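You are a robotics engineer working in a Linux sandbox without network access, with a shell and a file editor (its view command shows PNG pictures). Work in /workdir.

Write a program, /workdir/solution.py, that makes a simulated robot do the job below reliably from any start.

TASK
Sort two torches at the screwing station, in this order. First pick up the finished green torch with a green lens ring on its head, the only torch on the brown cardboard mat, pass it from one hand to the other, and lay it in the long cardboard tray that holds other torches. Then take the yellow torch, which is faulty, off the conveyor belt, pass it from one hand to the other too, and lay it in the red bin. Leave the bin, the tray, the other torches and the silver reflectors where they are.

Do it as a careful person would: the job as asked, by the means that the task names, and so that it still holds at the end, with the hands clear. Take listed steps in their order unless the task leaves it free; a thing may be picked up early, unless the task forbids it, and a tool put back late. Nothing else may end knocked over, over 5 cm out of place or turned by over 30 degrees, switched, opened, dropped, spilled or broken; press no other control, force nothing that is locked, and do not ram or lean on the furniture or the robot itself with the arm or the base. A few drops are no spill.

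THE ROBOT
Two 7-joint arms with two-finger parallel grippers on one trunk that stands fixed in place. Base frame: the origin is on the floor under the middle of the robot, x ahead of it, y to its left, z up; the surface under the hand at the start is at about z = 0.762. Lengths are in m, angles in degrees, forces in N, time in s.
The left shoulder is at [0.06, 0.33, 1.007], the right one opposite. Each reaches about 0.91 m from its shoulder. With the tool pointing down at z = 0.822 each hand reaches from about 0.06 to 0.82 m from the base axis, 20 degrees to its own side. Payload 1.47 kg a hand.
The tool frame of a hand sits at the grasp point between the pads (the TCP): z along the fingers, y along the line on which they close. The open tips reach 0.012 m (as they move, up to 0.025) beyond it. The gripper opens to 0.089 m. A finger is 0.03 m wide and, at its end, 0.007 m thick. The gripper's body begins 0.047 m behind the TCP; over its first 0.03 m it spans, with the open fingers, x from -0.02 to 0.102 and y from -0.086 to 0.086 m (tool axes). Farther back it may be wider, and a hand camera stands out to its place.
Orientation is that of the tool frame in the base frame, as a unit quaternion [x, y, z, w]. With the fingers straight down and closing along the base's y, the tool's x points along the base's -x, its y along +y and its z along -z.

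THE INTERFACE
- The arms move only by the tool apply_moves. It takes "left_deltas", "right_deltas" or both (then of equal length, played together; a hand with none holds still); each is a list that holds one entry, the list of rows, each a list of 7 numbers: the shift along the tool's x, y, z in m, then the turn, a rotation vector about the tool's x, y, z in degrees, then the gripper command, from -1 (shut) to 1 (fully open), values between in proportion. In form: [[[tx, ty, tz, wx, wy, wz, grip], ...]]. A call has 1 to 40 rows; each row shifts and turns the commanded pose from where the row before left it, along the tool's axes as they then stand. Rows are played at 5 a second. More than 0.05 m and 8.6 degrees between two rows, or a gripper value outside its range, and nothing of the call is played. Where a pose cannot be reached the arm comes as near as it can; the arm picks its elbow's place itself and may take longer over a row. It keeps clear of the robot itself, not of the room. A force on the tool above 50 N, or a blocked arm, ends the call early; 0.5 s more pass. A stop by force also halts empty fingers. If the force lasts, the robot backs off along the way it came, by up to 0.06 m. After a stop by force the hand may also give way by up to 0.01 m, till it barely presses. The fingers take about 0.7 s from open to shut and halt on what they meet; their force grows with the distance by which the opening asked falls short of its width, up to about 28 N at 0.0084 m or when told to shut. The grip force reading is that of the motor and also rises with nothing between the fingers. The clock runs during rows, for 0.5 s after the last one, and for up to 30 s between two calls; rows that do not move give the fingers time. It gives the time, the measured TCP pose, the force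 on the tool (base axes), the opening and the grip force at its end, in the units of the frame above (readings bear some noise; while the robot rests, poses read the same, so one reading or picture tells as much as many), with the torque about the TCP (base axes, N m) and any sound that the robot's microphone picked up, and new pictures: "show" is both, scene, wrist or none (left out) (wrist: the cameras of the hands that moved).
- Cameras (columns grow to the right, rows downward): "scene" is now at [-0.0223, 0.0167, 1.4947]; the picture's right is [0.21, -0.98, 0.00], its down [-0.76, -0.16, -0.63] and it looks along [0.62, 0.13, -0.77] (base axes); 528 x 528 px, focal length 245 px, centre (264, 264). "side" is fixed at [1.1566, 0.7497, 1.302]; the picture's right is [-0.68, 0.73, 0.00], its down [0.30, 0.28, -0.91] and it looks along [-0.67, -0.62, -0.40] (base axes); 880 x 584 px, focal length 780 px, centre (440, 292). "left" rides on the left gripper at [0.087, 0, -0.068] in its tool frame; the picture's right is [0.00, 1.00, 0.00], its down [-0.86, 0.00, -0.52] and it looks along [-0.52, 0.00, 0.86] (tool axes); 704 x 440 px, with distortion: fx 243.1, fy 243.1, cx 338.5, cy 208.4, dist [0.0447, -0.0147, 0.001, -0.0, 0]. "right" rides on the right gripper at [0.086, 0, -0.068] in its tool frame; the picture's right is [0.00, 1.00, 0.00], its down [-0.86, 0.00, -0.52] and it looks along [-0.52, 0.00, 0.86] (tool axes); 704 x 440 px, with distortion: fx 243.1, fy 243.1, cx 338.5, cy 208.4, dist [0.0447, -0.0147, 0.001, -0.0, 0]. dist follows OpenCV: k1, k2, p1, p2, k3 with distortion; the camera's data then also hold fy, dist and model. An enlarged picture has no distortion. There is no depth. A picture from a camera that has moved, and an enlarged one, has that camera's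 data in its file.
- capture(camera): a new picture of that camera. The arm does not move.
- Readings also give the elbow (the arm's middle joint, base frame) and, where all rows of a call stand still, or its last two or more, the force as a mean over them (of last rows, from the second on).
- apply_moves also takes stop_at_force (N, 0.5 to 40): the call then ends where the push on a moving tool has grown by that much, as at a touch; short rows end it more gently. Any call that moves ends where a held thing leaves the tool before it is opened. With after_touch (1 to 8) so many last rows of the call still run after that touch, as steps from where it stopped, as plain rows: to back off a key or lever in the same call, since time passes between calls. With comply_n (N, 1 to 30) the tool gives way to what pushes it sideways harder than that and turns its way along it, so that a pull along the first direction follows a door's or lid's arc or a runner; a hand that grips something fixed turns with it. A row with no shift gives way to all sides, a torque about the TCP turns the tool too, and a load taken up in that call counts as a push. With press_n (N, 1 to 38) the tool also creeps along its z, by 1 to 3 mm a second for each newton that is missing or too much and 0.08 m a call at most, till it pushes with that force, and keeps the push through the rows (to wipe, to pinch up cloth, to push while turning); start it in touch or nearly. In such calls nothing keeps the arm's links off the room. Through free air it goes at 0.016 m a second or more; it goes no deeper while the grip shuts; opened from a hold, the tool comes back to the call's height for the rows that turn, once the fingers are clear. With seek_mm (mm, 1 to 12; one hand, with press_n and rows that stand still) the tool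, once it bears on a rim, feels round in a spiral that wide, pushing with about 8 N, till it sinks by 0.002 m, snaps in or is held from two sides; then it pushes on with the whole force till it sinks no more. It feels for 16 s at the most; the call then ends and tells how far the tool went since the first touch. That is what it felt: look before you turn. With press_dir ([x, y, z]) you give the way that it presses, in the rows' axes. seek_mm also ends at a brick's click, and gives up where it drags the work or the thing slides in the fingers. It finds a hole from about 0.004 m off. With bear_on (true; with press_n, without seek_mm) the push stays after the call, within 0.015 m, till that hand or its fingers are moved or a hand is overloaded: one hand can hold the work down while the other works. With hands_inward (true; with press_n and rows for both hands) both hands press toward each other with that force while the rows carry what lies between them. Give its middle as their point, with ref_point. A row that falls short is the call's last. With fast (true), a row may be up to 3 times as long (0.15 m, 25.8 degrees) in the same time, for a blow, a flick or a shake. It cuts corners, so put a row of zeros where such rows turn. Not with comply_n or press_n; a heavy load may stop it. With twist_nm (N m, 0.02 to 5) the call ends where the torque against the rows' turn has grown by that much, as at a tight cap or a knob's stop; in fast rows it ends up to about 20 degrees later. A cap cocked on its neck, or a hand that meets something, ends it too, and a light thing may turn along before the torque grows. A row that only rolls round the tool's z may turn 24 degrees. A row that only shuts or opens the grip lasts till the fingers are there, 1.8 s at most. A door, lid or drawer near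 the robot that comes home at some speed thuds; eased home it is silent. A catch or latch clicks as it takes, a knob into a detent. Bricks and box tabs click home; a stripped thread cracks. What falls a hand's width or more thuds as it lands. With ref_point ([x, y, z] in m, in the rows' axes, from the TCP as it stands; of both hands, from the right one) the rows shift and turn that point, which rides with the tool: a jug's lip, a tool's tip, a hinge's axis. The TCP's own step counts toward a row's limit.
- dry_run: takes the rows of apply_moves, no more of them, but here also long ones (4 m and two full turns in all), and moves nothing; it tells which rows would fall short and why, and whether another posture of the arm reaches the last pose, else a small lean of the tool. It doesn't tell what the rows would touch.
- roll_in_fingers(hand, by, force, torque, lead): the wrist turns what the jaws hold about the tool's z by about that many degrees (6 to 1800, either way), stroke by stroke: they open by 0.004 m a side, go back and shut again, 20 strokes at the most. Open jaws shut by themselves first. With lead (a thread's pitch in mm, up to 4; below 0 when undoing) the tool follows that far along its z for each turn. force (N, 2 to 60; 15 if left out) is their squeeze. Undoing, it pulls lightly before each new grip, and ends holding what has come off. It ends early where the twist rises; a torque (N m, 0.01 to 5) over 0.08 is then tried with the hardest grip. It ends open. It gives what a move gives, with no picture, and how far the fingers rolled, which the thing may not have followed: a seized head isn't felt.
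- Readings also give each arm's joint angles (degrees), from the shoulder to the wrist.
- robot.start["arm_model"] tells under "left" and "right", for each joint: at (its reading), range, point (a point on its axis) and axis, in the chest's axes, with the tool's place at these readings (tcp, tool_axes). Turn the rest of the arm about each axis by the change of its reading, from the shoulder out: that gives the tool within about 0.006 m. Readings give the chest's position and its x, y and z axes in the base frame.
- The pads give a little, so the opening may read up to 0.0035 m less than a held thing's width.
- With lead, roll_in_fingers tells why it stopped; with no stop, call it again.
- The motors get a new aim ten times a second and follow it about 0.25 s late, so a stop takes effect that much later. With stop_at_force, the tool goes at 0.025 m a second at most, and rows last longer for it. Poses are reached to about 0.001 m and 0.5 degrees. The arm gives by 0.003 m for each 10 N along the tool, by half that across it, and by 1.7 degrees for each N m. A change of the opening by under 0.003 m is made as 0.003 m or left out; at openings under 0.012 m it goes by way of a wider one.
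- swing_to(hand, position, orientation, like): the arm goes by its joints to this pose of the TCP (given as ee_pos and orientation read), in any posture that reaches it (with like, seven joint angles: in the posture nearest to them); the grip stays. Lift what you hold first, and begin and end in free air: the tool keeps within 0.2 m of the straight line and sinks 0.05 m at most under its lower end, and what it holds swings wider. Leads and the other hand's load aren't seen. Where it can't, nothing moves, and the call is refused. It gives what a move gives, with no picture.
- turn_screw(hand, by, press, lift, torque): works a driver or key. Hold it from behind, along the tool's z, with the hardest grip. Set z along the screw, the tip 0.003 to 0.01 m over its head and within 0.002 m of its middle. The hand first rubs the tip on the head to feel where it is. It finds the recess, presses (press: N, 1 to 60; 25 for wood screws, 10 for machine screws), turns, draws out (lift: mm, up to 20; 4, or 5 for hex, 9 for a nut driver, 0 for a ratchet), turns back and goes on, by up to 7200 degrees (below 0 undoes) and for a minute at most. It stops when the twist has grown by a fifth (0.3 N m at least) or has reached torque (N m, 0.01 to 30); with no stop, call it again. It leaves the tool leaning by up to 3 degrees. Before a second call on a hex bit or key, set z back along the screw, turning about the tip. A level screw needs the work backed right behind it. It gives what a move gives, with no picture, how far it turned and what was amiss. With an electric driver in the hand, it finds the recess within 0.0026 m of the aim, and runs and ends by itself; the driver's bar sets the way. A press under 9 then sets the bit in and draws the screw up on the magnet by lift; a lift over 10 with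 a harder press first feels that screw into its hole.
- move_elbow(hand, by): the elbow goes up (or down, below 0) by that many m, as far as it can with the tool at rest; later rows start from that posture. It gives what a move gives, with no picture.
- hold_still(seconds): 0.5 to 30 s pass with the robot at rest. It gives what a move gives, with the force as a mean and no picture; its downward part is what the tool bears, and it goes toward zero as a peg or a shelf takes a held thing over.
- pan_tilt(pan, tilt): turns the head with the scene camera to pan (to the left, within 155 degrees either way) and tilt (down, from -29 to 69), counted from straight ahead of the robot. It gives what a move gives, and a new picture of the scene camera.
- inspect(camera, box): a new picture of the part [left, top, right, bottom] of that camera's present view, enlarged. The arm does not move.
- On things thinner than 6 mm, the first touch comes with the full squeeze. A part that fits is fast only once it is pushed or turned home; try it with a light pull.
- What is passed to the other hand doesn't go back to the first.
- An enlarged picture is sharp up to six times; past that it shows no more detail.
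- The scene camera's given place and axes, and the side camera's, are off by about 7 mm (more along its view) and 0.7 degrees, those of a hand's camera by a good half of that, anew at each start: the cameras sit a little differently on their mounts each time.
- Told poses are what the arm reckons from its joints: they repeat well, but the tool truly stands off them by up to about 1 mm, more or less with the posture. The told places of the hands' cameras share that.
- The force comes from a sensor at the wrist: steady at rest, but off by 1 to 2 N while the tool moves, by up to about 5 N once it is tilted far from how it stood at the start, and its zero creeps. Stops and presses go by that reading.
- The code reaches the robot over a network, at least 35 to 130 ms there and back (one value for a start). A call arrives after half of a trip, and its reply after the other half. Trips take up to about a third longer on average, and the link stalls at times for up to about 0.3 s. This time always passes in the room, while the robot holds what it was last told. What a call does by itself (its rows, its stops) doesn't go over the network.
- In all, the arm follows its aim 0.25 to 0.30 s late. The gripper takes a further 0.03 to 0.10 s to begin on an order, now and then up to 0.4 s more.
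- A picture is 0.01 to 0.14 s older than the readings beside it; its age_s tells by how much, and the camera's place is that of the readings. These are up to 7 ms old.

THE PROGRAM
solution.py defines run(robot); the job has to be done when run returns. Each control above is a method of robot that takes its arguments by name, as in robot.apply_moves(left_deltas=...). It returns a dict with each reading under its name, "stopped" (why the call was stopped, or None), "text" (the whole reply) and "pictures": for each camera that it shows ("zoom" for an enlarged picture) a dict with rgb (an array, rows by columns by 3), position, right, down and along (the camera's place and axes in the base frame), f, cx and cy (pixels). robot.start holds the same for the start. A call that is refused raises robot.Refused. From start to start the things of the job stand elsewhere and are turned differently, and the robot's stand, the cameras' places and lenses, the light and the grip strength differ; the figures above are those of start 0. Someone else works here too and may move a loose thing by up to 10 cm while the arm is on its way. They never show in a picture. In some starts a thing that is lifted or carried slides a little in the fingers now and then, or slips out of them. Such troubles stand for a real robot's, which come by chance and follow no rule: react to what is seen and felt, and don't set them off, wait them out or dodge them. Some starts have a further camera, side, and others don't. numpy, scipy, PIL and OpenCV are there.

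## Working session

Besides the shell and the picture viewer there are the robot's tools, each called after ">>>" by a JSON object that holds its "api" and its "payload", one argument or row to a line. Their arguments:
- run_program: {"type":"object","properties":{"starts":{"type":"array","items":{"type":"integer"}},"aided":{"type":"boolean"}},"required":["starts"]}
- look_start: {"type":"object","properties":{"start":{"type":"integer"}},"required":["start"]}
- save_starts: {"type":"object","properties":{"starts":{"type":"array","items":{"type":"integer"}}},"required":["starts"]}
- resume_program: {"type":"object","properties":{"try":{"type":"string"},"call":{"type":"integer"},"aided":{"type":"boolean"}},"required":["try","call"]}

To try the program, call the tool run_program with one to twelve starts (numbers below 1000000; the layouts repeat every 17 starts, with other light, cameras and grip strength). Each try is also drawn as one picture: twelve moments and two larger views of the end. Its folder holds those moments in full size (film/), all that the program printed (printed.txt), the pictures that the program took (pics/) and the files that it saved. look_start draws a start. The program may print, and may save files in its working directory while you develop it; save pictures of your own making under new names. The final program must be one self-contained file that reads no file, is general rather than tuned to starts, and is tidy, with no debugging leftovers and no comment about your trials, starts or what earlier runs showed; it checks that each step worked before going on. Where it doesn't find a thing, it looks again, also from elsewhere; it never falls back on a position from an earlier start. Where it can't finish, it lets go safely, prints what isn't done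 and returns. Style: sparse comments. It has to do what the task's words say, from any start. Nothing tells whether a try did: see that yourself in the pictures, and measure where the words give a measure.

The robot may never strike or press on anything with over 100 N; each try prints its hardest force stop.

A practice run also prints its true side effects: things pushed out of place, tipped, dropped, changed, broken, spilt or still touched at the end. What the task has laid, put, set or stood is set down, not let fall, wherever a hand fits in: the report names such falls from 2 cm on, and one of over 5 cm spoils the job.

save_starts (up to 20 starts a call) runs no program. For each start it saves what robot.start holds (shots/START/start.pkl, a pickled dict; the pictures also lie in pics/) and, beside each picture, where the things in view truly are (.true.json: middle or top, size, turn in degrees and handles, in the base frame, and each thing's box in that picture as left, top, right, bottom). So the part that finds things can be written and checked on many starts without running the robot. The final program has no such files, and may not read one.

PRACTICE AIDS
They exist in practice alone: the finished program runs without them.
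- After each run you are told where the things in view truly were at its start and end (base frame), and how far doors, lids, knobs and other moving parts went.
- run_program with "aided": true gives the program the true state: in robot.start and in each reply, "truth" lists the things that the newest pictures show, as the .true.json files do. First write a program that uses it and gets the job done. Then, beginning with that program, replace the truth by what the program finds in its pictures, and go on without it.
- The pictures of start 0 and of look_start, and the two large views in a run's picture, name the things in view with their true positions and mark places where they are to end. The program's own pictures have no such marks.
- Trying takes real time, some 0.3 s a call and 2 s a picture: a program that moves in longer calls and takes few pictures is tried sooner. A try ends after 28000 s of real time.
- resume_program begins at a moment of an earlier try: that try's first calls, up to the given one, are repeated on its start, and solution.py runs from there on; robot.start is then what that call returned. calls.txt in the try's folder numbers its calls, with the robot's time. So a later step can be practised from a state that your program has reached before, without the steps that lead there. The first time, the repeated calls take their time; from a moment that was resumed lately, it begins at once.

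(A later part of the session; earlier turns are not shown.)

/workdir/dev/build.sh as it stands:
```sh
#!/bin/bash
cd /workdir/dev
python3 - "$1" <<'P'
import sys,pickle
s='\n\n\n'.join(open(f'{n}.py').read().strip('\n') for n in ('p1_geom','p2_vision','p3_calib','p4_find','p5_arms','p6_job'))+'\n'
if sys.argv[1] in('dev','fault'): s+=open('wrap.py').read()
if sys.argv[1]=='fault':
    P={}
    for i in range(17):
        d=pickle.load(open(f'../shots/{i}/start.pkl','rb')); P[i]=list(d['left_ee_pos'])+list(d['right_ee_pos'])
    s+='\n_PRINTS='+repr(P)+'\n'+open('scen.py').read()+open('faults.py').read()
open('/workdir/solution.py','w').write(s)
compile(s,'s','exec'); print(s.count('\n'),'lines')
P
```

>>> {"api": "run_program", "payload": {
  "starts": [15,4,10],
  "aided": true
}}

```text
start 15: the program ran to its end; ended at 151 s after 112 calls; force stops 0; side effects: finished torch was dropped, not set down; green-ringed torch was let fall 15 cm into its place; picture: runs/021_start15/film.png
truly, at the start (base frame, m): green-ringed torch middle [0.474, -0.085, 0.785], turned -90.0 degrees; cardboard tray top [0.448, 0.199, 0.766], turned -89.0 degrees; unscrewed torch middle [0.827, 0.006, 0.781], turned -83.0 degrees; red reject bin top [0.419, -0.243, 0.765], turned -98.0 degrees; reject bin middle [0.419, -0.243, 0.792], turned -98.0 degrees; fitted reflector middle [0.541, -0.085, 0.788], turned -90.0 degrees; lens ring middle [0.554, -0.085, 0.793], turned -90.0 degrees; screwdriver bit middle [0.393, -0.365, 0.781], turned to -0.0 degrees (shut 0.0, open 360.0); cardboard tray middle [0.448, 0.199, 0.795], turned -89.0 degrees; screw feeder middle [0.558, -0.408, 0.832], turned -94.0 degrees; screwed torch middle [0.436, 0.252, 0.787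], turned 92.0 degrees; reflector middle [0.663, -0.258, 0.771], turned -68.0 degrees; feeder power switch middle [0.621, -0.457, 0.904], turned to 12.0 degrees (shut -12.0, open 12.0); reflector middle [0.538, 0.25, 0.796], turned 17.0 degrees; screwed torch middle [0.459, 0.316, 0.787], turned 92.0 degrees; reflector middle [0.538, 0.289, 0.8], turned -32.0 degrees
truly, at the end (base frame, m): green-ringed torch middle [0.45, 0.108, 0.789], turned 91.0 degrees; cardboard tray top [0.449, 0.199, 0.766], turned -88.0 degrees; unscrewed torch middle [0.42, -0.244, 0.79], turned -9.0 degrees; red reject bin top [0.419, -0.243, 0.765], turned -98.0 degrees; torch switch middle [0.446, -0.229, 0.791], slid to 0.0005 (shut 0.0, open 0.005); screwed torch middle [0.437, 0.251, 0.787], turned 92.0 degrees; green-ringed torch switch middle [0.471, 0.108, 0.81], slid to -0.0 (shut 0.0, open 0.005); reject bin middle [0.419, -0.243, 0.792], turned -98.0 degrees; cardboard tray middle [0.449, 0.199, 0.795], turned -88.0 degrees; reflector middle [0.538, 0.249, 0.796], turned 18.0 degrees; green-ringed torch plug slider middle [0.387, 0.107, 0.795], slid to 0.0 (shut 0.0, open 0.016); screwed torch middle [0.46, 0.316, 0.787], turned 92.0 degrees; reflector middle [0.538, 0.289, 0.799], turned -33.0 degrees; reflector middle [0.538, 0.372, 0.822], turned -16.0 degrees; fitted reflector middle [0.516, 0.108, 0.792], turned 96.0 degrees; lens ring middle [0.53, 0.109, 0.796], turned 91.0 degrees
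truly, parts that move: screwdriver bit turns from 0 (shut) to 360 (open) degrees: -0 at the start, -0 to -0 on the way, -0 at the end; feeder power switch turns from -12 (shut) to 12 (open) degrees: 12 at the start, 12 to 12 on the way, 12 at the end; green-ringed torch plug slider slides from 0 (shut) to 16 (open) mm: 0 at the start, 0 to 0 on the way, 0 at the end; green-ringed torch switch slides from 0 (shut) to 5 (open) mm: 0 at the start, 0 to 0 on the way, -0 at the end; screwdriver lever turns from 0 (shut) to 4 (open) degrees: -0 at the start, -0 to -0 on the way, -0 at the end; torch plug slider slides from 0 (shut) to 16 (open) mm: -0 at the start, -0 to -0 on the way, 0 at the end; torch switch slides from 0 (shut) to 5 (open) mm: 0 at the start, 0 to 0.6 on the way, 0.5 at the end
  FAULT drop green ('hover', 'travel') left [ 0.527 -0.062  0.989]
The green torch slipped out of the left hand; looking for it.
  FAULT drop yellow ('hover', 'travel') right [ 0.523 -0.13   0.99 ]
The yellow torch slipped out of the right hand; looking for it.
    find yellow torch True [ 0.487 -0.094  0.792] yaw -7 err [-2.  1.  6.] -86.2 share 0.99 84
scenario 15 unused [] calls 112 pics 41 t 150.7

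start 4: the program ran to its end; ended at 160 s after 114 calls; force stops 0; side effects: none; picture: runs/021_start4/film.png
truly, at the start (base frame, m): green-ringed torch middle [0.474, -0.035, 0.785], turned -90.0 degrees; cardboard tray top [0.448, 0.249, 0.766], turned -89.0 degrees; unscrewed torch middle [0.827, 0.056, 0.781], turned -83.0 degrees; red reject bin top [0.412, -0.15, 0.765], turned 94.0 degrees; reject bin middle [0.412, -0.15, 0.792], turned 94.0 degrees; screwdriver bit middle [0.393, -0.315, 0.781], turned to -0.0 degrees (shut 0.0, open 360.0); cardboard tray middle [0.448, 0.249, 0.795], turned -89.0 degrees; fitted reflector middle [0.541, -0.035, 0.788], turned -90.0 degrees; lens ring middle [0.554, -0.035, 0.793], turned -90.0 degrees; screw feeder middle [0.558, -0.358, 0.832], turned -94.0 degrees; screwed torch middle [0.436, 0.302, 0.787], turned 92.0 degrees; feeder power switch middle [0.621, -0.407, 0.904], turned to 12.0 degrees (shut -12.0, open 12.0); reflector middle [0.538, 0.3, 0.796], turned 17.0 degrees; screwed torch middle [0.459, 0.366, 0.787], turned 92.0 degrees; reflector middle [0.663, -0.208, 0.771], turned -68.0 degrees; reflector middle [0.538, 0.339, 0.8], turned -32.0 degrees
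truly, at the end (base frame, m): green-ringed torch middle [0.45, 0.159, 0.789], turned -89.0 degrees; cardboard tray top [0.448, 0.249, 0.766], turned -89.0 degrees; unscrewed torch middle [0.417, -0.151, 0.789], turned 94.0 degrees; red reject bin top [0.413, -0.151, 0.765], turned 94.0 degrees; torch switch middle [0.439, -0.15, 0.809], slid to -0.0 (shut 0.0, open 0.005); torch plug slider middle [0.354, -0.155, 0.795], slid to 0.0 (shut 0.0, open 0.016); cardboard tray middle [0.448, 0.249, 0.795], turned -89.0 degrees; screwed torch middle [0.436, 0.302, 0.787], turned 92.0 degrees; reject bin middle [0.413, -0.151, 0.792], turned 94.0 degrees; fitted reflector middle [0.517, 0.16, 0.791], turned -83.0 degrees; lens ring middle [0.531, 0.161, 0.796], turned -89.0 degrees; screwdriver bit middle [0.393, -0.315, 0.781], turned to -0.0 degrees (shut 0.0, open 360.0); reflector middle [0.538, 0.3, 0.797], turned 17.0 degrees; reflector middle [0.538, 0.339, 0.8], turned -32.0 degrees; screw middle [0.569, -0.38, 0.84], turned -133.0 degrees; screwed torch middle [0.459, 0.366, 0.787], turned 92.0 degrees
truly, parts that move: screwdriver bit turns from 0 (shut) to 360 (open) degrees: -0 at the start, -0 to -0 on the way, -0 at the end; feeder power switch turns from -12 (shut) to 12 (open) degrees: 12 at the start, 12 to 12 on the way, 12 at the end; screwdriver lever turns from 0 (shut) to 4 (open) degrees: -0 at the start, -0 to -0 on the way, -0 at the end; green-ringed torch plug slider slides from 0 (shut) to 16 (open) mm: 0 at the start, 0 to 0 on the way, 0 at the end; green-ringed torch switch slides from 0 (shut) to 5 (open) mm: 0 at the start, 0 to 0 on the way, -0 at the end; direction switch slides from 0 (shut) to 6 (open) mm: 0 at the start, 0 to 0 on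 the way, 0 at the end; torch switch slides from 0 (shut) to 5 (open) mm: 0 at the start, 0 to 0 on the way, -0 at the end; torch plug slider slides from 0 (shut) to 16 (open) mm: 0 at the start, 0 to 0 on the way, 0 at the end
  FAULT drop green ('hover', 'travel') left [ 0.528 -0.015  0.989]
The green torch slipped out of the left hand; looking for it.
    find green torch True [ 0.5   -0.047  0.788] yaw -11 err [-0. -0.  3.] 0.4 share 1.00 89
  FAULT drop yellow ('hand_over', 'go') left [0.776 0.049 0.95 ]
The yellow torch slipped out of the left hand; looking for it.
    find yellow torch True [0.613 0.014 0.789] yaw 8 err [ 2. -0.  6.] -0.1 share 1.00 80
scenario 4 unused [] calls 114 pics 42 t 159.7

start 10: the program ran to its end; ended at 147 s after 111 calls; force stops 0; side effects: none; picture: runs/021_start10/film.png
truly, at the start (base frame, m): green-ringed torch middle [0.424, -0.035, 0.785], turned -90.0 degrees; cardboard tray top [0.398, 0.249, 0.766], turned -89.0 degrees; unscrewed torch middle [0.777, 0.056, 0.781], turned -83.0 degrees; red reject bin top [0.449, -0.163, 0.765], turned 99.0 degrees; reject bin middle [0.449, -0.163, 0.792], turned 99.0 degrees; screw feeder middle [0.508, -0.358, 0.832], turned -94.0 degrees; feeder power switch middle [0.571, -0.407, 0.904], turned to 12.0 degrees (shut -12.0, open 12.0); screwdriver bit middle [0.343, -0.315, 0.781], turned to -0.0 degrees (shut 0.0, open 360.0); reflector middle [0.613, -0.208, 0.771], turned -68.0 degrees; lens ring middle [0.504, -0.035, 0.793], turned -90.0 degrees; fitted reflector middle [0.491, -0.035, 0.788], turned -90.0 degrees; cardboard tray middle [0.398, 0.249, 0.795], turned -89.0 degrees; reflector middle [0.488, 0.3, 0.796], turned 17.0 degrees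; screwed torch middle [0.386, 0.302, 0.787], turned 92.0 degrees; screwdriver lever middle [0.364, -0.446, 0.799], turned to -0.0 degrees (shut 0.0, open 4.0); reflector middle [0.488, 0.339, 0.8], turned -32.0 degrees
truly, at the end (base frame, m): green-ringed torch middle [0.399, 0.16, 0.789], turned 91.0 degrees; cardboard tray top [0.398, 0.249, 0.766], turned -89.0 degrees; unscrewed torch middle [0.449, -0.165, 0.789], turned 98.0 degrees; red reject bin top [0.449, -0.165, 0.765], turned 98.0 degrees; green-ringed torch switch middle [0.421, 0.161, 0.81], slid to -0.0 (shut 0.0, open 0.005); torch switch middle [0.471, -0.162, 0.809], slid to -0.0 (shut 0.0, open 0.005); torch plug slider middle [0.387, -0.174, 0.795], slid to 0.0 (shut 0.0, open 0.016); lens ring middle [0.48, 0.162, 0.796], turned 91.0 degrees; fitted reflector middle [0.466, 0.161, 0.791], turned 97.0 degrees; reflector middle [0.488, 0.3, 0.796], turned 17.0 degrees; cardboard tray middle [0.398, 0.249, 0.795], turned -89.0 degrees; green-ringed torch plug slider middle [0.336, 0.159, 0.795], slid to 0.0 (shut 0.0, open 0.016); screwed torch middle [0.386, 0.302, 0.787], turned 92.0 degrees; feeder power switch middle [0.571, -0.407, 0.904], turned to 12.0 degrees (shut -12.0, open 12.0); reject bin middle [0.449, -0.165, 0.792], turned 98.0 degrees; screw middle [0.512, -0.388, 0.84], turned 61.0 degrees
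truly, parts that move: feeder power switch turns from -12 (shut) to 12 (open) degrees: 12 at the start, 12 to 12 on the way, 12 at the end; screwdriver bit turns from 0 (shut) to 360 (open) degrees: -0 at the start, -0 to -0 on the way, -0 at the end; screwdriver lever turns from 0 (shut) to 4 (open) degrees: -0 at the start, -0 to -0 on the way, -0 at the end; green-ringed torch plug slider slides from 0 (shut) to 16 (open) mm: 0 at the start, 0 to 0 on the way, 0 at the end; green-ringed torch switch slides from 0 (shut) to 5 (open) mm: -0 at the start, -0 to -0 on the way, -0 at the end; torch plug slider slides from 0 (shut) to 16 (open) mm: 0 at the start, 0 to 0 on the way, 0 at the end; torch switch slides from 0 (shut) to 5 (open) mm: 0 at the start, 0 to 0 on the way, -0 at the end
  FAULT drop green ('hover', 'travel') left [ 0.491 -0.015  0.989]
The green torch slipped out of the left hand; looking for it.
  FAULT drop yellow ('hover', 'travel') right [ 0.491 -0.069  0.99 ]
The yellow torch slipped out of the right hand; looking for it.
scenario 10 unused [] calls 111 pics 41 t 147.3
```

```bash
cd /workdir; cp dev/p*.py dev/bak3/; dev/build.sh final; grep -c -E "pickle|_say|FAULT|truth|open\(" solution.py; md5sum solution.py; python3 -c "
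import random; random.seed(5)
print([17*random.randrange(12000,58000)+r for r in list(range(17))+[1,4,7,10,12,14,16]])"
```

```text
1240 lines
0
a3736066be478d4b1e41513fdaf19914  solution.py
[897974, 488581, 603434, 973236, 930431, 794517, 236306, 722762, 481465, 927036, 261776, 378754, 330135, 618218, 726594, 478718, 628217, 809796, 317598, 843428, 481790, 218615, 445465, 658732]
```

>>> {"api": "run_program", "payload": {
  "starts": [897974,488581,603434,973236,930431,794517,236306,722762,481465]
}}

```text
start 897974: the program ran to its end; ended at 104 s after 80 calls; force stops 0; side effects: none; picture: runs/022_start897974/film.png
truly, at the start (base frame, m): green-ringed torch middle [0.474, -0.035, 0.785], turned -90.0 degrees; cardboard tray top [0.425, 0.333, 0.765], turned -87.0 degrees; unscrewed torch middle [0.827, 0.056, 0.781], turned -83.0 degrees; red reject bin top [0.457, -0.182, 0.765], turned -85.0 degrees; reflector middle [0.61, 0.254, 0.773], turned 50.0 degrees; reflector middle [0.513, 0.383, 0.794], turned 23.0 degrees; reflector middle [0.516, 0.421, 0.79], turned -48.0 degrees; cardboard tray middle [0.425, 0.333, 0.794], turned -87.0 degrees; reflector middle [0.511, 0.507, 0.821], turned -20.0 degrees; unscrewed torch middle [0.777, 0.239, 0.781], turned -104.0 degrees; screwed torch middle [0.412, 0.385, 0.787], turned 93.0 degrees; unscrewed torch middle [0.809, 0.305, 0.781], turned -115.0 degrees; screwed torch middle [0.433, 0.45, 0.787], turned 93.0 degrees; unscrewed torch middle [0.809, 0.369, 0.781], turned -99.0 degrees; reject bin middle [0.457, -0.182, 0.792], turned -85.0 degrees; unscrewed torch middle [0.77, 0.453, 0.781], turned -95.0 degrees
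truly, at the end (base frame, m): green-ringed torch middle [0.431, 0.236, 0.787], turned 93.0 degrees; cardboard tray top [0.425, 0.333, 0.765], turned -87.0 degrees; unscrewed torch middle [0.458, -0.183, 0.789], turned 95.0 degrees; red reject bin top [0.457, -0.182, 0.765], turned -85.0 degrees; green-ringed torch switch middle [0.452, 0.237, 0.808], slid to -0.0 (shut 0.0, open 0.005); torch switch middle [0.48, -0.181, 0.809], slid to 0.0 (shut 0.0, open 0.005); torch plug slider middle [0.395, -0.188, 0.795], slid to 0.0 (shut 0.0, open 0.016); green-ringed torch plug slider middle [0.368, 0.233, 0.793], slid to 0.0 (shut 0.0, open 0.016); fitted reflector middle [0.497, 0.24, 0.79], turned 87.0 degrees; lens ring middle [0.511, 0.24, 0.795], turned 93.0 degrees; reject bin middle [0.457, -0.182, 0.792], turned -85.0 degrees; screwdriver bit middle [0.393, -0.315, 0.781], turned to -0.0 degrees (shut 0.0, open 360.0); cardboard tray middle [0.425, 0.333, 0.794], turned -87.0 degrees; screw middle [0.569, -0.38, 0.84], turned -133.0 degrees; screw feeder middle [0.558, -0.358, 0.832], turned -94.0 degrees; feeder power switch middle [0.621, -0.407, 0.904], turned to 12.0 degrees (shut -12.0, open 12.0)
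truly, parts that move: screwdriver bit turns from 0 (shut) to 360 (open) degrees: -0 at the start, -0 to -0 on the way, -0 at the end; feeder power switch turns from -12 (shut) to 12 (open) degrees: 12 at the start, 12 to 12 on the way, 12 at the end; screwdriver lever turns from 0 (shut) to 4 (open) degrees: -0 at the start, -0 to -0 on the way, -0 at the end; green-ringed torch plug slider slides from 0 (shut) to 16 (open) mm: 0 at the start, 0 to 0 on the way, 0 at the end; green-ringed torch switch slides from 0 (shut) to 5 (open) mm: -0 at the start, -0 to -0 on the way, -0 at the end; torch plug slider slides from 0 (shut) to 16 (open) mm: 0 at the start, 0 to 0 on the way, 0 at the end; torch switch slides from 0 (shut) to 5 (open) mm: 0 at the start, 0 to 0 on the way, 0 at the end

start 488581: the program ran to its end; ended at 101 s after 78 calls; force stops 0; side effects: none; picture: runs/022_start488581/film.png
truly, at the start (base frame, m): green-ringed torch middle [0.424, -0.085, 0.785], turned -90.0 degrees; cardboard tray top [0.379, 0.275, 0.765], turned 97.0 degrees; unscrewed torch middle [0.777, 0.007, 0.781], turned -83.0 degrees; red reject bin top [0.397, -0.236, 0.765], turned -86.0 degrees; screwed torch middle [0.396, 0.224, 0.787], turned -83.0 degrees; screwed torch middle [0.379, 0.158, 0.787], turned -82.0 degrees; reflector middle [0.307, 0.095, 0.822], turned 169.0 degrees; screwed torch middle [0.402, 0.11, 0.787], turned 97.0 degrees; reflector middle [0.299, 0.178, 0.797], turned 148.0 degrees; reflector middle [0.295, 0.218, 0.794], turned -152.0 degrees; cardboard tray middle [0.379, 0.275, 0.794], turned 97.0 degrees; reflector middle [0.559, 0.204, 0.773], turned 50.0 degrees; reject bin middle [0.397, -0.236, 0.792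], turned -86.0 degrees; fitted reflector middle [0.491, -0.085, 0.788], turned -90.0 degrees; lens ring middle [0.504, -0.085, 0.793], turned -90.0 degrees; screwdriver bit middle [0.343, -0.365, 0.781], turned to -0.0 degrees (shut 0.0, open 360.0)
truly, at the end (base frame, m): green-ringed torch middle [0.369, 0.362, 0.787], turned 97.0 degrees; cardboard tray top [0.379, 0.275, 0.765], turned 97.0 degrees; unscrewed torch middle [0.397, -0.236, 0.789], turned 93.0 degrees; red reject bin top [0.397, -0.236, 0.765], turned -86.0 degrees; torch switch middle [0.418, -0.235, 0.809], slid to 0.0 (shut 0.0, open 0.005); screwed torch middle [0.396, 0.224, 0.787], turned -83.0 degrees; torch plug slider middle [0.334, -0.24, 0.795], slid to 0.0 (shut 0.0, open 0.016); reject bin middle [0.397, -0.236, 0.792], turned -86.0 degrees; screwed torch middle [0.379, 0.158, 0.787], turned -82.0 degrees; reflector middle [0.307, 0.095, 0.822], turned 169.0 degrees; cardboard tray middle [0.379, 0.275, 0.794], turned 97.0 degrees; reflector middle [0.295, 0.218, 0.794], turned -152.0 degrees; reflector middle [0.299, 0.178, 0.797], turned 147.0 degrees; screwed torch middle [0.402, 0.11, 0.787], turned 97.0 degrees; lens ring middle [0.449, 0.371, 0.795], turned 97.0 degrees; fitted reflector middle [0.435, 0.371, 0.79], turned 91.0 degrees
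truly, parts that move: screwdriver bit turns from 0 (shut) to 360 (open) degrees: -0 at the start, -0 to -0 on the way, -0 at the end; green-ringed torch plug slider slides from 0 (shut) to 16 (open) mm: 0 at the start, 0 to 0 on the way, 0 at the end; green-ringed torch switch slides from 0 (shut) to 5 (open) mm: -0 at the start, -0 to -0 on the way, -0 at the end; screwdriver lever turns from 0 (shut) to 4 (open) degrees: -0 at the start, -0 to -0 on the way, -0 at the end; torch plug slider slides from 0 (shut) to 16 (open) mm: -0 at the start, -0 to -0 on the way, 0 at the end; torch switch slides from 0 (shut) to 5 (open) mm: 0 at the start, 0 to 0 on the way, 0 at the end

start 603434: the program ran to its end; ended at 103 s after 79 calls; force stops 0; side effects: none; picture: runs/022_start603434/film.png
truly, at the start (base frame, m): green-ringed torch middle [0.424, -0.085, 0.785], turned -90.0 degrees; cardboard tray top [0.398, 0.199, 0.766], turned -89.0 degrees; unscrewed torch middle [0.777, 0.006, 0.781], turned -83.0 degrees; red reject bin top [0.428, -0.224, 0.765], turned 113.0 degrees; reject bin middle [0.428, -0.224, 0.792], turned 113.0 degrees; fitted reflector middle [0.491, -0.085, 0.788], turned -90.0 degrees; lens ring middle [0.504, -0.085, 0.793], turned -90.0 degrees; reflector middle [0.488, 0.25, 0.796], turned 17.0 degrees; cardboard tray middle [0.398, 0.199, 0.795], turned -89.0 degrees; screwed torch middle [0.386, 0.252, 0.787], turned 92.0 degrees; screwdriver bit middle [0.343, -0.365, 0.781], turned to -0.0 degrees (shut 0.0, open 360.0); reflector middle [0.488, 0.289, 0.8], turned -32.0 degrees; screw feeder middle [0.508, -0.408, 0.832], turned -94.0 degrees; reflector middle [0.56, 0.204, 0.773], turned 50.0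 degrees; feeder power switch middle [0.571, -0.457, 0.904], turned to 12.0 degrees (shut -12.0, open 12.0); reflector middle [0.613, -0.258, 0.771], turned -68.0 degrees
truly, at the end (base frame, m): green-ringed torch middle [0.4, 0.109, 0.789], turned 91.0 degrees; cardboard tray top [0.398, 0.199, 0.766], turned -89.0 degrees; unscrewed torch middle [0.428, -0.223, 0.789], turned 113.0 degrees; red reject bin top [0.428, -0.224, 0.765], turned 113.0 degrees; torch switch middle [0.448, -0.214, 0.809], slid to -0.0 (shut 0.0, open 0.005); reflector middle [0.488, 0.25, 0.797], turned 17.0 degrees; torch plug slider middle [0.37, -0.248, 0.795], slid to 0.0 (shut 0.0, open 0.016); green-ringed torch switch middle [0.422, 0.11, 0.81], slid to -0.0 (shut 0.0, open 0.005); screwed torch middle [0.386, 0.252, 0.787], turned 92.0 degrees; reflector middle [0.488, 0.289, 0.8], turned -32.0 degrees; reject bin middle [0.428, -0.224, 0.792], turned 113.0 degrees; cardboard tray middle [0.398, 0.199, 0.795], turned -89.0 degrees; reflector middle [0.488, 0.371, 0.823], turned -15.0 degrees; screwed torch middle [0.409, 0.316, 0.787], turned 92.0 degrees; lens ring middle [0.481, 0.111, 0.796], turned 91.0 degrees; fitted reflector middle [0.467, 0.112, 0.792], turned 87.0 degrees
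truly, parts that move: screwdriver bit turns from 0 (shut) to 360 (open) degrees: -0 at the start, -0 to -0 on the way, -0 at the end; feeder power switch turns from -12 (shut) to 12 (open) degrees: 12 at the start, 12 to 12 on the way, 12 at the end; green-ringed torch plug slider slides from 0 (shut) to 16 (open) mm: 0 at the start, 0 to 0 on the way, 0 at the end; green-ringed torch switch slides from 0 (shut) to 5 (open) mm: -0 at the start, -0 to -0 on the way, -0 at the end; screwdriver lever turns from 0 (shut) to 4 (open) degrees: -0 at the start, -0 to -0 on the way, -0 at the end; torch plug slider slides from 0 (shut) to 16 (open) mm: 0 at the start, 0 to 0 on the way, 0 at the end; torch switch slides from 0 (shut) to 5 (open) mm: 0 at the start, 0 to 0 on the way, -0 at the end

start 973236: the program ran to its end; ended at 105 s after 79 calls; force stops 0; side effects: none; picture: runs/022_start973236/film.png
truly, at the start (base frame, m): green-ringed torch middle [0.424, -0.085, 0.785], turned -90.0 degrees; cardboard tray top [0.398, 0.199, 0.766], turned -89.0 degrees; unscrewed torch middle [0.777, 0.006, 0.781], turned -83.0 degrees; red reject bin top [0.35, -0.259, 0.765], turned 91.0 degrees; cardboard tray middle [0.398, 0.199, 0.795], turned -89.0 degrees; reflector middle [0.488, 0.25, 0.796], turned 17.0 degrees; screwed torch middle [0.386, 0.252, 0.787], turned 92.0 degrees; reflector middle [0.488, 0.289, 0.8], turned -32.0 degrees; reflector middle [0.56, 0.204, 0.773], turned 50.0 degrees; reject bin middle [0.35, -0.259, 0.792], turned 91.0 degrees; screwed torch middle [0.409, 0.316, 0.787], turned 92.0 degrees; reflector middle [0.488, 0.371, 0.823], turned -15.0 degrees; fitted reflector middle [0.491, -0.085, 0.788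], turned -90.0 degrees; lens ring middle [0.504, -0.085, 0.793], turned -90.0 degrees; screwdriver bit middle [0.343, -0.365, 0.781], turned to -0.0 degrees (shut 0.0, open 360.0); screw feeder middle [0.508, -0.408, 0.832], turned -94.0 degrees
truly, at the end (base frame, m): green-ringed torch middle [0.4, 0.107, 0.789], turned 91.0 degrees; cardboard tray top [0.398, 0.199, 0.766], turned -89.0 degrees; unscrewed torch middle [0.352, -0.258, 0.789], turned 91.0 degrees; red reject bin top [0.35, -0.259, 0.765], turned 91.0 degrees; torch switch middle [0.374, -0.258, 0.809], slid to -0.0 (shut 0.0, open 0.005); reflector middle [0.488, 0.25, 0.797], turned 17.0 degrees; green-ringed torch switch middle [0.422, 0.107, 0.81], slid to -0.0 (shut 0.0, open 0.005); screwed torch middle [0.386, 0.252, 0.787], turned 92.0 degrees; reflector middle [0.488, 0.289, 0.8], turned -32.0 degrees; cardboard tray middle [0.398, 0.199, 0.795], turned -89.0 degrees; reflector middle [0.488, 0.371, 0.823], turned -15.0 degrees; screwed torch middle [0.409, 0.316, 0.787], turned 92.0 degrees; reject bin middle [0.35, -0.259, 0.792], turned 91.0 degrees; lens ring middle [0.481, 0.108, 0.796], turned 91.0 degrees; fitted reflector middle [0.467, 0.11, 0.792], turned 87.0 degrees; torch plug slider middle [0.289, -0.259, 0.795], slid to 0.0 (shut 0.0, open 0.016)
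truly, parts that move: screwdriver bit turns from 0 (shut) to 360 (open) degrees: -0 at the start, -0 to -0 on the way, -0 at the end; green-ringed torch plug slider slides from 0 (shut) to 16 (open) mm: 0 at the start, 0 to 0 on the way, 0 at the end; green-ringed torch switch slides from 0 (shut) to 5 (open) mm: 0 at the start, 0 to 0 on the way, -0 at the end; feeder power switch turns from -12 (shut) to 12 (open) degrees: 12 at the start, 12 to 12 on the way, 12 at the end; screwdriver lever turns from 0 (shut) to 4 (open) degrees: -0 at the start, -0 to -0 on the way, -0 at the end; torch plug slider slides from 0 (shut) to 16 (open) mm: 0 at the start, 0 to 0 on the way, 0 at the end; torch switch slides from 0 (shut) to 5 (open) mm: 0 at the start, 0 to 0 on the way, -0 at the end

start 930431: the program ran to its end; ended at 104 s after 78 calls; force stops 0; side effects: none; picture: runs/022_start930431/film.png
truly, at the start (base frame, m): green-ringed torch middle [0.474, -0.035, 0.785], turned -90.0 degrees; cardboard tray top [0.448, 0.249, 0.766], turned -89.0 degrees; unscrewed torch middle [0.827, 0.056, 0.781], turned -83.0 degrees; red reject bin top [0.412, -0.15, 0.765], turned 94.0 degrees; reject bin middle [0.412, -0.15, 0.792], turned 94.0 degrees; screwdriver bit middle [0.393, -0.315, 0.781], turned to -0.0 degrees (shut 0.0, open 360.0); cardboard tray middle [0.448, 0.249, 0.795], turned -89.0 degrees; screwed torch middle [0.436, 0.302, 0.787], turned 92.0 degrees; reflector middle [0.538, 0.3, 0.796], turned 17.0 degrees; screw feeder middle [0.558, -0.358, 0.832], turned -94.0 degrees; feeder power switch middle [0.621, -0.407, 0.904], turned to 12.0 degrees (shut -12.0, open 12.0); reflector middle [0.538, 0.339, 0.8],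 turned -32.0 degrees; fitted reflector middle [0.541, -0.035, 0.788], turned -90.0 degrees; lens ring middle [0.554, -0.035, 0.793], turned -90.0 degrees; screwed torch middle [0.459, 0.366, 0.787], turned 92.0 degrees; reflector middle [0.61, 0.254, 0.773], turned 50.0 degrees
truly, at the end (base frame, m): green-ringed torch middle [0.451, 0.158, 0.789], turned 91.0 degrees; cardboard tray top [0.448, 0.249, 0.766], turned -89.0 degrees; unscrewed torch middle [0.413, -0.149, 0.789], turned 93.0 degrees; red reject bin top [0.412, -0.15, 0.765], turned 94.0 degrees; torch switch middle [0.435, -0.148, 0.809], slid to 0.0 (shut 0.0, open 0.005); green-ringed torch switch middle [0.473, 0.159, 0.81], slid to -0.0 (shut 0.0, open 0.005); green-ringed torch plug slider middle [0.388, 0.157, 0.795], slid to 0.0 (shut 0.0, open 0.016); torch plug slider middle [0.351, -0.153, 0.795], slid to 0.0 (shut 0.0, open 0.016); cardboard tray middle [0.448, 0.249, 0.795], turned -89.0 degrees; screwed torch middle [0.436, 0.302, 0.787], turned 92.0 degrees; reject bin middle [0.412, -0.15, 0.792], turned 94.0 degrees; fitted reflector middle [0.518, 0.161, 0.792], turned 87.0 degrees; lens ring middle [0.532, 0.159, 0.796], turned 91.0 degrees; screwdriver bit middle [0.393, -0.315, 0.781], turned to -0.0 degrees (shut 0.0, open 360.0); reflector middle [0.538, 0.3, 0.797], turned 17.0 degrees; reflector middle [0.538, 0.339, 0.8], turned -32.0 degrees
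truly, parts that move: screwdriver bit turns from 0 (shut) to 360 (open) degrees: -0 at the start, -0 to -0 on the way, -0 at the end; feeder power switch turns from -12 (shut) to 12 (open) degrees: 12 at the start, 12 to 12 on the way, 12 at the end; screwdriver lever turns from 0 (shut) to 4 (open) degrees: -0 at the start, -0 to -0 on the way, -0 at the end; green-ringed torch plug slider slides from 0 (shut) to 16 (open) mm: 0 at the start, 0 to 0 on the way, 0 at the end; green-ringed torch switch slides from 0 (shut) to 5 (open) mm: 0 at the start, 0 to 0 on the way, -0 at the end; torch plug slider slides from 0 (shut) to 16 (open) mm: -0 at the start, -0 to -0 on the way, 0 at the end; torch switch slides from 0 (shut) to 5 (open) mm: 0 at the start, 0 to 0 on the way, 0 at the end

start 794517: the program ran to its end; ended at 106 s after 78 calls; force stops 0; side effects: none; picture: runs/022_start794517/film.png
truly, at the start (base frame, m): green-ringed torch middle [0.474, -0.035, 0.785], turned -90.0 degrees; cardboard tray top [0.448, 0.249, 0.766], turned -89.0 degrees; unscrewed torch middle [0.827, 0.056, 0.781], turned -83.0 degrees; red reject bin top [0.412, -0.2, 0.765], turned 91.0 degrees; reject bin middle [0.412, -0.2, 0.792], turned 91.0 degrees; screwdriver bit middle [0.393, -0.315, 0.781], turned to -0.0 degrees (shut 0.0, open 360.0); cardboard tray middle [0.448, 0.249, 0.795], turned -89.0 degrees; screwed torch middle [0.436, 0.302, 0.787], turned 92.0 degrees; fitted reflector middle [0.541, -0.035, 0.788], turned -90.0 degrees; lens ring middle [0.554, -0.035, 0.793], turned -90.0 degrees; screw feeder middle [0.558, -0.358, 0.832], turned -94.0 degrees; reflector middle [0.538, 0.3, 0.796], turned 17.0 degrees; feeder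 power switch middle [0.621, -0.407, 0.904], turned to 12.0 degrees (shut -12.0, open 12.0); reflector middle [0.538, 0.339, 0.8], turned -32.0 degrees; screwed torch middle [0.459, 0.366, 0.787], turned 92.0 degrees; reflector middle [0.61, 0.254, 0.773], turned 50.0 degrees
truly, at the end (base frame, m): green-ringed torch middle [0.452, 0.162, 0.789], turned 91.0 degrees; cardboard tray top [0.448, 0.249, 0.766], turned -89.0 degrees; unscrewed torch middle [0.413, -0.201, 0.789], turned 91.0 degrees; red reject bin top [0.412, -0.2, 0.765], turned 91.0 degrees; torch switch middle [0.435, -0.201, 0.809], slid to -0.0 (shut 0.0, open 0.005); green-ringed torch switch middle [0.473, 0.163, 0.81], slid to -0.0 (shut 0.0, open 0.005); green-ringed torch plug slider middle [0.389, 0.161, 0.795], slid to 0.0 (shut 0.0, open 0.016); torch plug slider middle [0.35, -0.202, 0.795], slid to 0.0 (shut 0.0, open 0.016); reject bin middle [0.412, -0.2, 0.792], turned 91.0 degrees; cardboard tray middle [0.448, 0.249, 0.795], turned -89.0 degrees; screwed torch middle [0.436, 0.302, 0.787], turned 92.0 degrees; fitted reflector middle [0.518, 0.165, 0.792], turned 86.0 degrees; lens ring middle [0.532, 0.164, 0.796], turned 91.0 degrees; screwdriver bit middle [0.393, -0.315, 0.781], turned to -0.0 degrees (shut 0.0, open 360.0); reflector middle [0.538, 0.3, 0.797], turned 17.0 degrees; reflector middle [0.538, 0.339, 0.8], turned -32.0 degrees
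truly, parts that move: screwdriver bit turns from 0 (shut) to 360 (open) degrees: -0 at the start, -0 to -0 on the way, -0 at the end; feeder power switch turns from -12 (shut) to 12 (open) degrees: 12 at the start, 12 to 12 on the way, 12 at the end; screwdriver lever turns from 0 (shut) to 4 (open) degrees: -0 at the start, -0 to -0 on the way, -0 at the end; green-ringed torch plug slider slides from 0 (shut) to 16 (open) mm: 0 at the start, 0 to 0 on the way, 0 at the end; green-ringed torch switch slides from 0 (shut) to 5 (open) mm: -0 at the start, -0 to -0 on the way, -0 at the end; torch plug slider slides from 0 (shut) to 16 (open) mm: 0 at the start, 0 to 0 on the way, 0 at the end; torch switch slides from 0 (shut) to 5 (open) mm: 0 at the start, 0 to 0 on the way, -0 at the end

start 236306: the program ran to its end; ended at 107 s after 78 calls; force stops 0; side effects: none; picture: runs/022_start236306/film.png
truly, at the start (base frame, m): green-ringed torch middle [0.424, -0.035, 0.785], turned -90.0 degrees; cardboard tray top [0.398, 0.249, 0.766], turned -89.0 degrees; unscrewed torch middle [0.777, 0.056, 0.781], turned -83.0 degrees; red reject bin top [0.352, -0.176, 0.765], turned -70.0 degrees; cardboard tray middle [0.398, 0.249, 0.795], turned -89.0 degrees; reflector middle [0.488, 0.3, 0.796], turned 17.0 degrees; screwed torch middle [0.386, 0.302, 0.787], turned 92.0 degrees; reflector middle [0.488, 0.339, 0.8], turned -32.0 degrees; reflector middle [0.56, 0.254, 0.773], turned 50.0 degrees; fitted reflector middle [0.491, -0.035, 0.788], turned -90.0 degrees; lens ring middle [0.504, -0.035, 0.793], turned -90.0 degrees; reject bin middle [0.352, -0.176, 0.792], turned -70.0 degrees; feeder power switch middle [0.571, -0.407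, 0.904], turned to 12.0 degrees (shut -12.0, open 12.0); screwed torch middle [0.409, 0.366, 0.787], turned 92.0 degrees; screw feeder middle [0.508, -0.358, 0.832], turned -94.0 degrees; screwdriver bit middle [0.343, -0.315, 0.781], turned to -0.0 degrees (shut 0.0, open 360.0)
truly, at the end (base frame, m): green-ringed torch middle [0.4, 0.16, 0.789], turned 91.0 degrees; cardboard tray top [0.398, 0.249, 0.766], turned -89.0 degrees; unscrewed torch middle [0.353, -0.174, 0.789], turned 110.0 degrees; red reject bin top [0.352, -0.176, 0.765], turned -70.0 degrees; green-ringed torch switch middle [0.422, 0.161, 0.81], slid to -0.0 (shut 0.0, open 0.005); torch switch middle [0.374, -0.167, 0.809], slid to -0.0 (shut 0.0, open 0.005); lens ring middle [0.481, 0.162, 0.796], turned 91.0 degrees; fitted reflector middle [0.467, 0.162, 0.791], turned 85.0 degrees; reflector middle [0.488, 0.3, 0.797], turned 17.0 degrees; cardboard tray middle [0.398, 0.249, 0.795], turned -89.0 degrees; green-ringed torch plug slider middle [0.337, 0.159, 0.795], slid to 0.0 (shut 0.0, open 0.016); feeder power switch middle [0.571, -0.407, 0.904], turned to 12.0 degrees (shut -12.0, open 12.0); screwed torch middle [0.386, 0.302, 0.787], turned 92.0 degrees; screw middle [0.519, -0.38, 0.84], turned -133.0 degrees; reject bin middle [0.352, -0.176, 0.792], turned -70.0 degrees; screw feeder middle [0.508, -0.358, 0.832], turned -94.0 degrees
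truly, parts that move: feeder power switch turns from -12 (shut) to 12 (open) degrees: 12 at the start, 12 to 12 on the way, 12 at the end; screwdriver bit turns from 0 (shut) to 360 (open) degrees: -0 at the start, -0 to -0 on the way, -0 at the end; green-ringed torch plug slider slides from 0 (shut) to 16 (open) mm: 0 at the start, 0 to 0 on the way, 0 at the end; green-ringed torch switch slides from 0 (shut) to 5 (open) mm: 0 at the start, 0 to 0 on the way, -0 at the end; screwdriver lever turns from 0 (shut) to 4 (open) degrees: -0 at the start, -0 to -0 on the way, -0 at the end; torch plug slider slides from 0 (shut) to 16 (open) mm: -0 at the start, -0 to -0 on the way, 0 at the end; torch switch slides from 0 (shut) to 5 (open) mm: 0 at the start, 0 to 0 on the way, -0 at the end

start 722762: the program ran to its end; ended at 104 s after 78 calls; force stops 0; side effects: none; picture: runs/022_start722762/film.png
truly, at the start (base frame, m): green-ringed torch middle [0.424, -0.035, 0.785], turned -90.0 degrees; cardboard tray top [0.392, 0.386, 0.765], turned -88.0 degrees; unscrewed torch middle [0.777, 0.057, 0.781], turned -83.0 degrees; red reject bin top [0.44, -0.185, 0.765], turned -90.0 degrees; reject bin middle [0.44, -0.185, 0.792], turned -90.0 degrees; screwdriver bit middle [0.343, -0.315, 0.781], turned to -0.0 degrees (shut 0.0, open 360.0); fitted reflector middle [0.491, -0.035, 0.788], turned -90.0 degrees; lens ring middle [0.504, -0.035, 0.793], turned -90.0 degrees; screw feeder middle [0.508, -0.357, 0.832], turned -93.0 degrees; feeder power switch middle [0.571, -0.407, 0.904], turned to 12.0 degrees (shut -12.0, open 12.0); reflector middle [0.559, 0.254, 0.773], turned 50.0 degrees; cardboard tray middle [0.392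, 0.386, 0.794], turned -88.0 degrees; reflector middle [0.613, -0.208, 0.771], turned -68.0 degrees; screwdriver lever middle [0.364, -0.446, 0.799], turned to -0.0 degrees (shut 0.0, open 4.0); screwed torch middle [0.38, 0.439, 0.787], turned 92.0 degrees; electric screwdriver middle [0.376, -0.443, 0.782], turned -165.0 degrees
truly, at the end (base frame, m): green-ringed torch middle [0.396, 0.299, 0.787], turned 92.0 degrees; cardboard tray top [0.392, 0.386, 0.765], turned -88.0 degrees; unscrewed torch middle [0.441, -0.185, 0.789], turned 89.0 degrees; red reject bin top [0.44, -0.185, 0.765], turned -90.0 degrees; torch switch middle [0.463, -0.185, 0.809], slid to -0.0 (shut 0.0, open 0.005); torch plug slider middle [0.378, -0.184, 0.795], slid to 0.0 (shut 0.0, open 0.016); reject bin middle [0.44, -0.185, 0.792], turned -90.0 degrees; feeder power switch middle [0.571, -0.407, 0.904], turned to 12.0 degrees (shut -12.0, open 12.0); lens ring middle [0.477, 0.302, 0.795], turned 92.0 degrees; fitted reflector middle [0.463, 0.302, 0.79], turned 87.0 degrees; green-ringed torch plug slider middle [0.334, 0.296, 0.793], slid to 0.0 (shut 0.0, open 0.016); screw feeder middle [0.508, -0.357, 0.832], turned -93.0 degrees; screw middle [0.534, -0.382, 0.84], turned 121.0 degrees; screw middle [0.527, -0.385, 0.84], turned -174.0 degrees; screw middle [0.522, -0.391, 0.84], turned -118.0 degrees; screw middle [0.536, -0.389, 0.84], turned 46.0 degrees
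truly, parts that move: screwdriver bit turns from 0 (shut) to 360 (open) degrees: -0 at the start, -0 to -0 on the way, -0 at the end; feeder power switch turns from -12 (shut) to 12 (open) degrees: 12 at the start, 12 to 12 on the way, 12 at the end; screwdriver lever turns from 0 (shut) to 4 (open) degrees: -0 at the start, -0 to -0 on the way, -0 at the end; green-ringed torch plug slider slides from 0 (shut) to 16 (open) mm: 0 at the start, 0 to 0 on the way, 0 at the end; green-ringed torch switch slides from 0 (shut) to 5 (open) mm: -0 at the start, -0 to -0 on the way, -0 at the end; torch plug slider slides from 0 (shut) to 16 (open) mm: 0 at the start, 0 to 0 on the way, 0 at the end; torch switch slides from 0 (shut) to 5 (open) mm: 0 at the start, 0 to 0 on the way, -0 at the end

start 481465: the program ran to its end; ended at 107 s after 78 calls; force stops 0; side effects: none; picture: runs/022_start481465/film.png
truly, at the start (base frame, m): green-ringed torch middle [0.374, -0.035, 0.785], turned -90.0 degrees; cardboard tray top [0.348, 0.249, 0.766], turned -89.0 degrees; unscrewed torch middle [0.727, 0.056, 0.781], turned -83.0 degrees; red reject bin top [0.35, -0.2, 0.765], turned -98.0 degrees; reject bin middle [0.35, -0.2, 0.792], turned -98.0 degrees; lens ring middle [0.454, -0.035, 0.793], turned -90.0 degrees; fitted reflector middle [0.441, -0.035, 0.788], turned -90.0 degrees; feeder power switch middle [0.521, -0.407, 0.904], turned to 12.0 degrees (shut -12.0, open 12.0); screw feeder middle [0.458, -0.358, 0.832], turned -94.0 degrees; reflector middle [0.563, -0.208, 0.771], turned -68.0 degrees; cardboard tray middle [0.348, 0.249, 0.795], turned -89.0 degrees; screwdriver bit middle [0.293, -0.315, 0.781], turned to -0.0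 degrees (shut 0.0, open 360.0); reflector middle [0.438, 0.3, 0.796], turned 17.0 degrees; screwed torch middle [0.336, 0.302, 0.787], turned 92.0 degrees; reflector middle [0.438, 0.339, 0.8], turned -32.0 degrees; unscrewed torch middle [0.659, -0.257, 0.781], turned 75.0 degrees
truly, at the end (base frame, m): green-ringed torch middle [0.351, 0.159, 0.789], turned 92.0 degrees; cardboard tray top [0.348, 0.249, 0.766], turned -89.0 degrees; unscrewed torch middle [0.351, -0.201, 0.789], turned 83.0 degrees; red reject bin top [0.35, -0.2, 0.765], turned -98.0 degrees; torch switch middle [0.373, -0.204, 0.809], slid to -0.0 (shut 0.0, open 0.005); green-ringed torch switch middle [0.373, 0.16, 0.81], slid to -0.0 (shut 0.0, open 0.005); feeder power switch middle [0.521, -0.407, 0.904], turned to 12.0 degrees (shut -12.0, open 12.0); lens ring middle [0.432, 0.162, 0.796], turned 92.0 degrees; reflector middle [0.438, 0.3, 0.797], turned 17.0 degrees; fitted reflector middle [0.418, 0.162, 0.791], turned 86.0 degrees; screw feeder middle [0.458, -0.358, 0.832], turned -94.0 degrees; screw middle [0.486, -0.389, 0.84], turned 46.0 degrees; reflector middle [0.438, 0.339, 0.8], turned -32.0 degrees; reject bin middle [0.35, -0.2, 0.792], turned -98.0 degrees; screw middle [0.478, -0.401, 0.84], turned 34.0 degrees; cardboard tray middle [0.348, 0.249, 0.795], turned -89.0 degrees
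truly, parts that move: feeder power switch turns from -12 (shut) to 12 (open) degrees: 12 at the start, 12 to 12 on the way, 12 at the end; screwdriver bit turns from 0 (shut) to 360 (open) degrees: -0 at the start, -0 to -0 on the way, -0 at the end; green-ringed torch plug slider slides from 0 (shut) to 16 (open) mm: 0 at the start, 0 to 0 on the way, 0 at the end; green-ringed torch switch slides from 0 (shut) to 5 (open) mm: -0 at the start, -0 to -0 on the way, -0 at the end; screwdriver lever turns from 0 (shut) to 4 (open) degrees: -0 at the start, -0 to -0 on the way, -0 at the end; torch plug slider slides from 0 (shut) to 16 (open) mm: 0 at the start, 0 to 0 on the way, 0 at the end; torch switch slides from 0 (shut) to 5 (open) mm: 0 at the start, 0 to 0 on the way, -0 at the end
```

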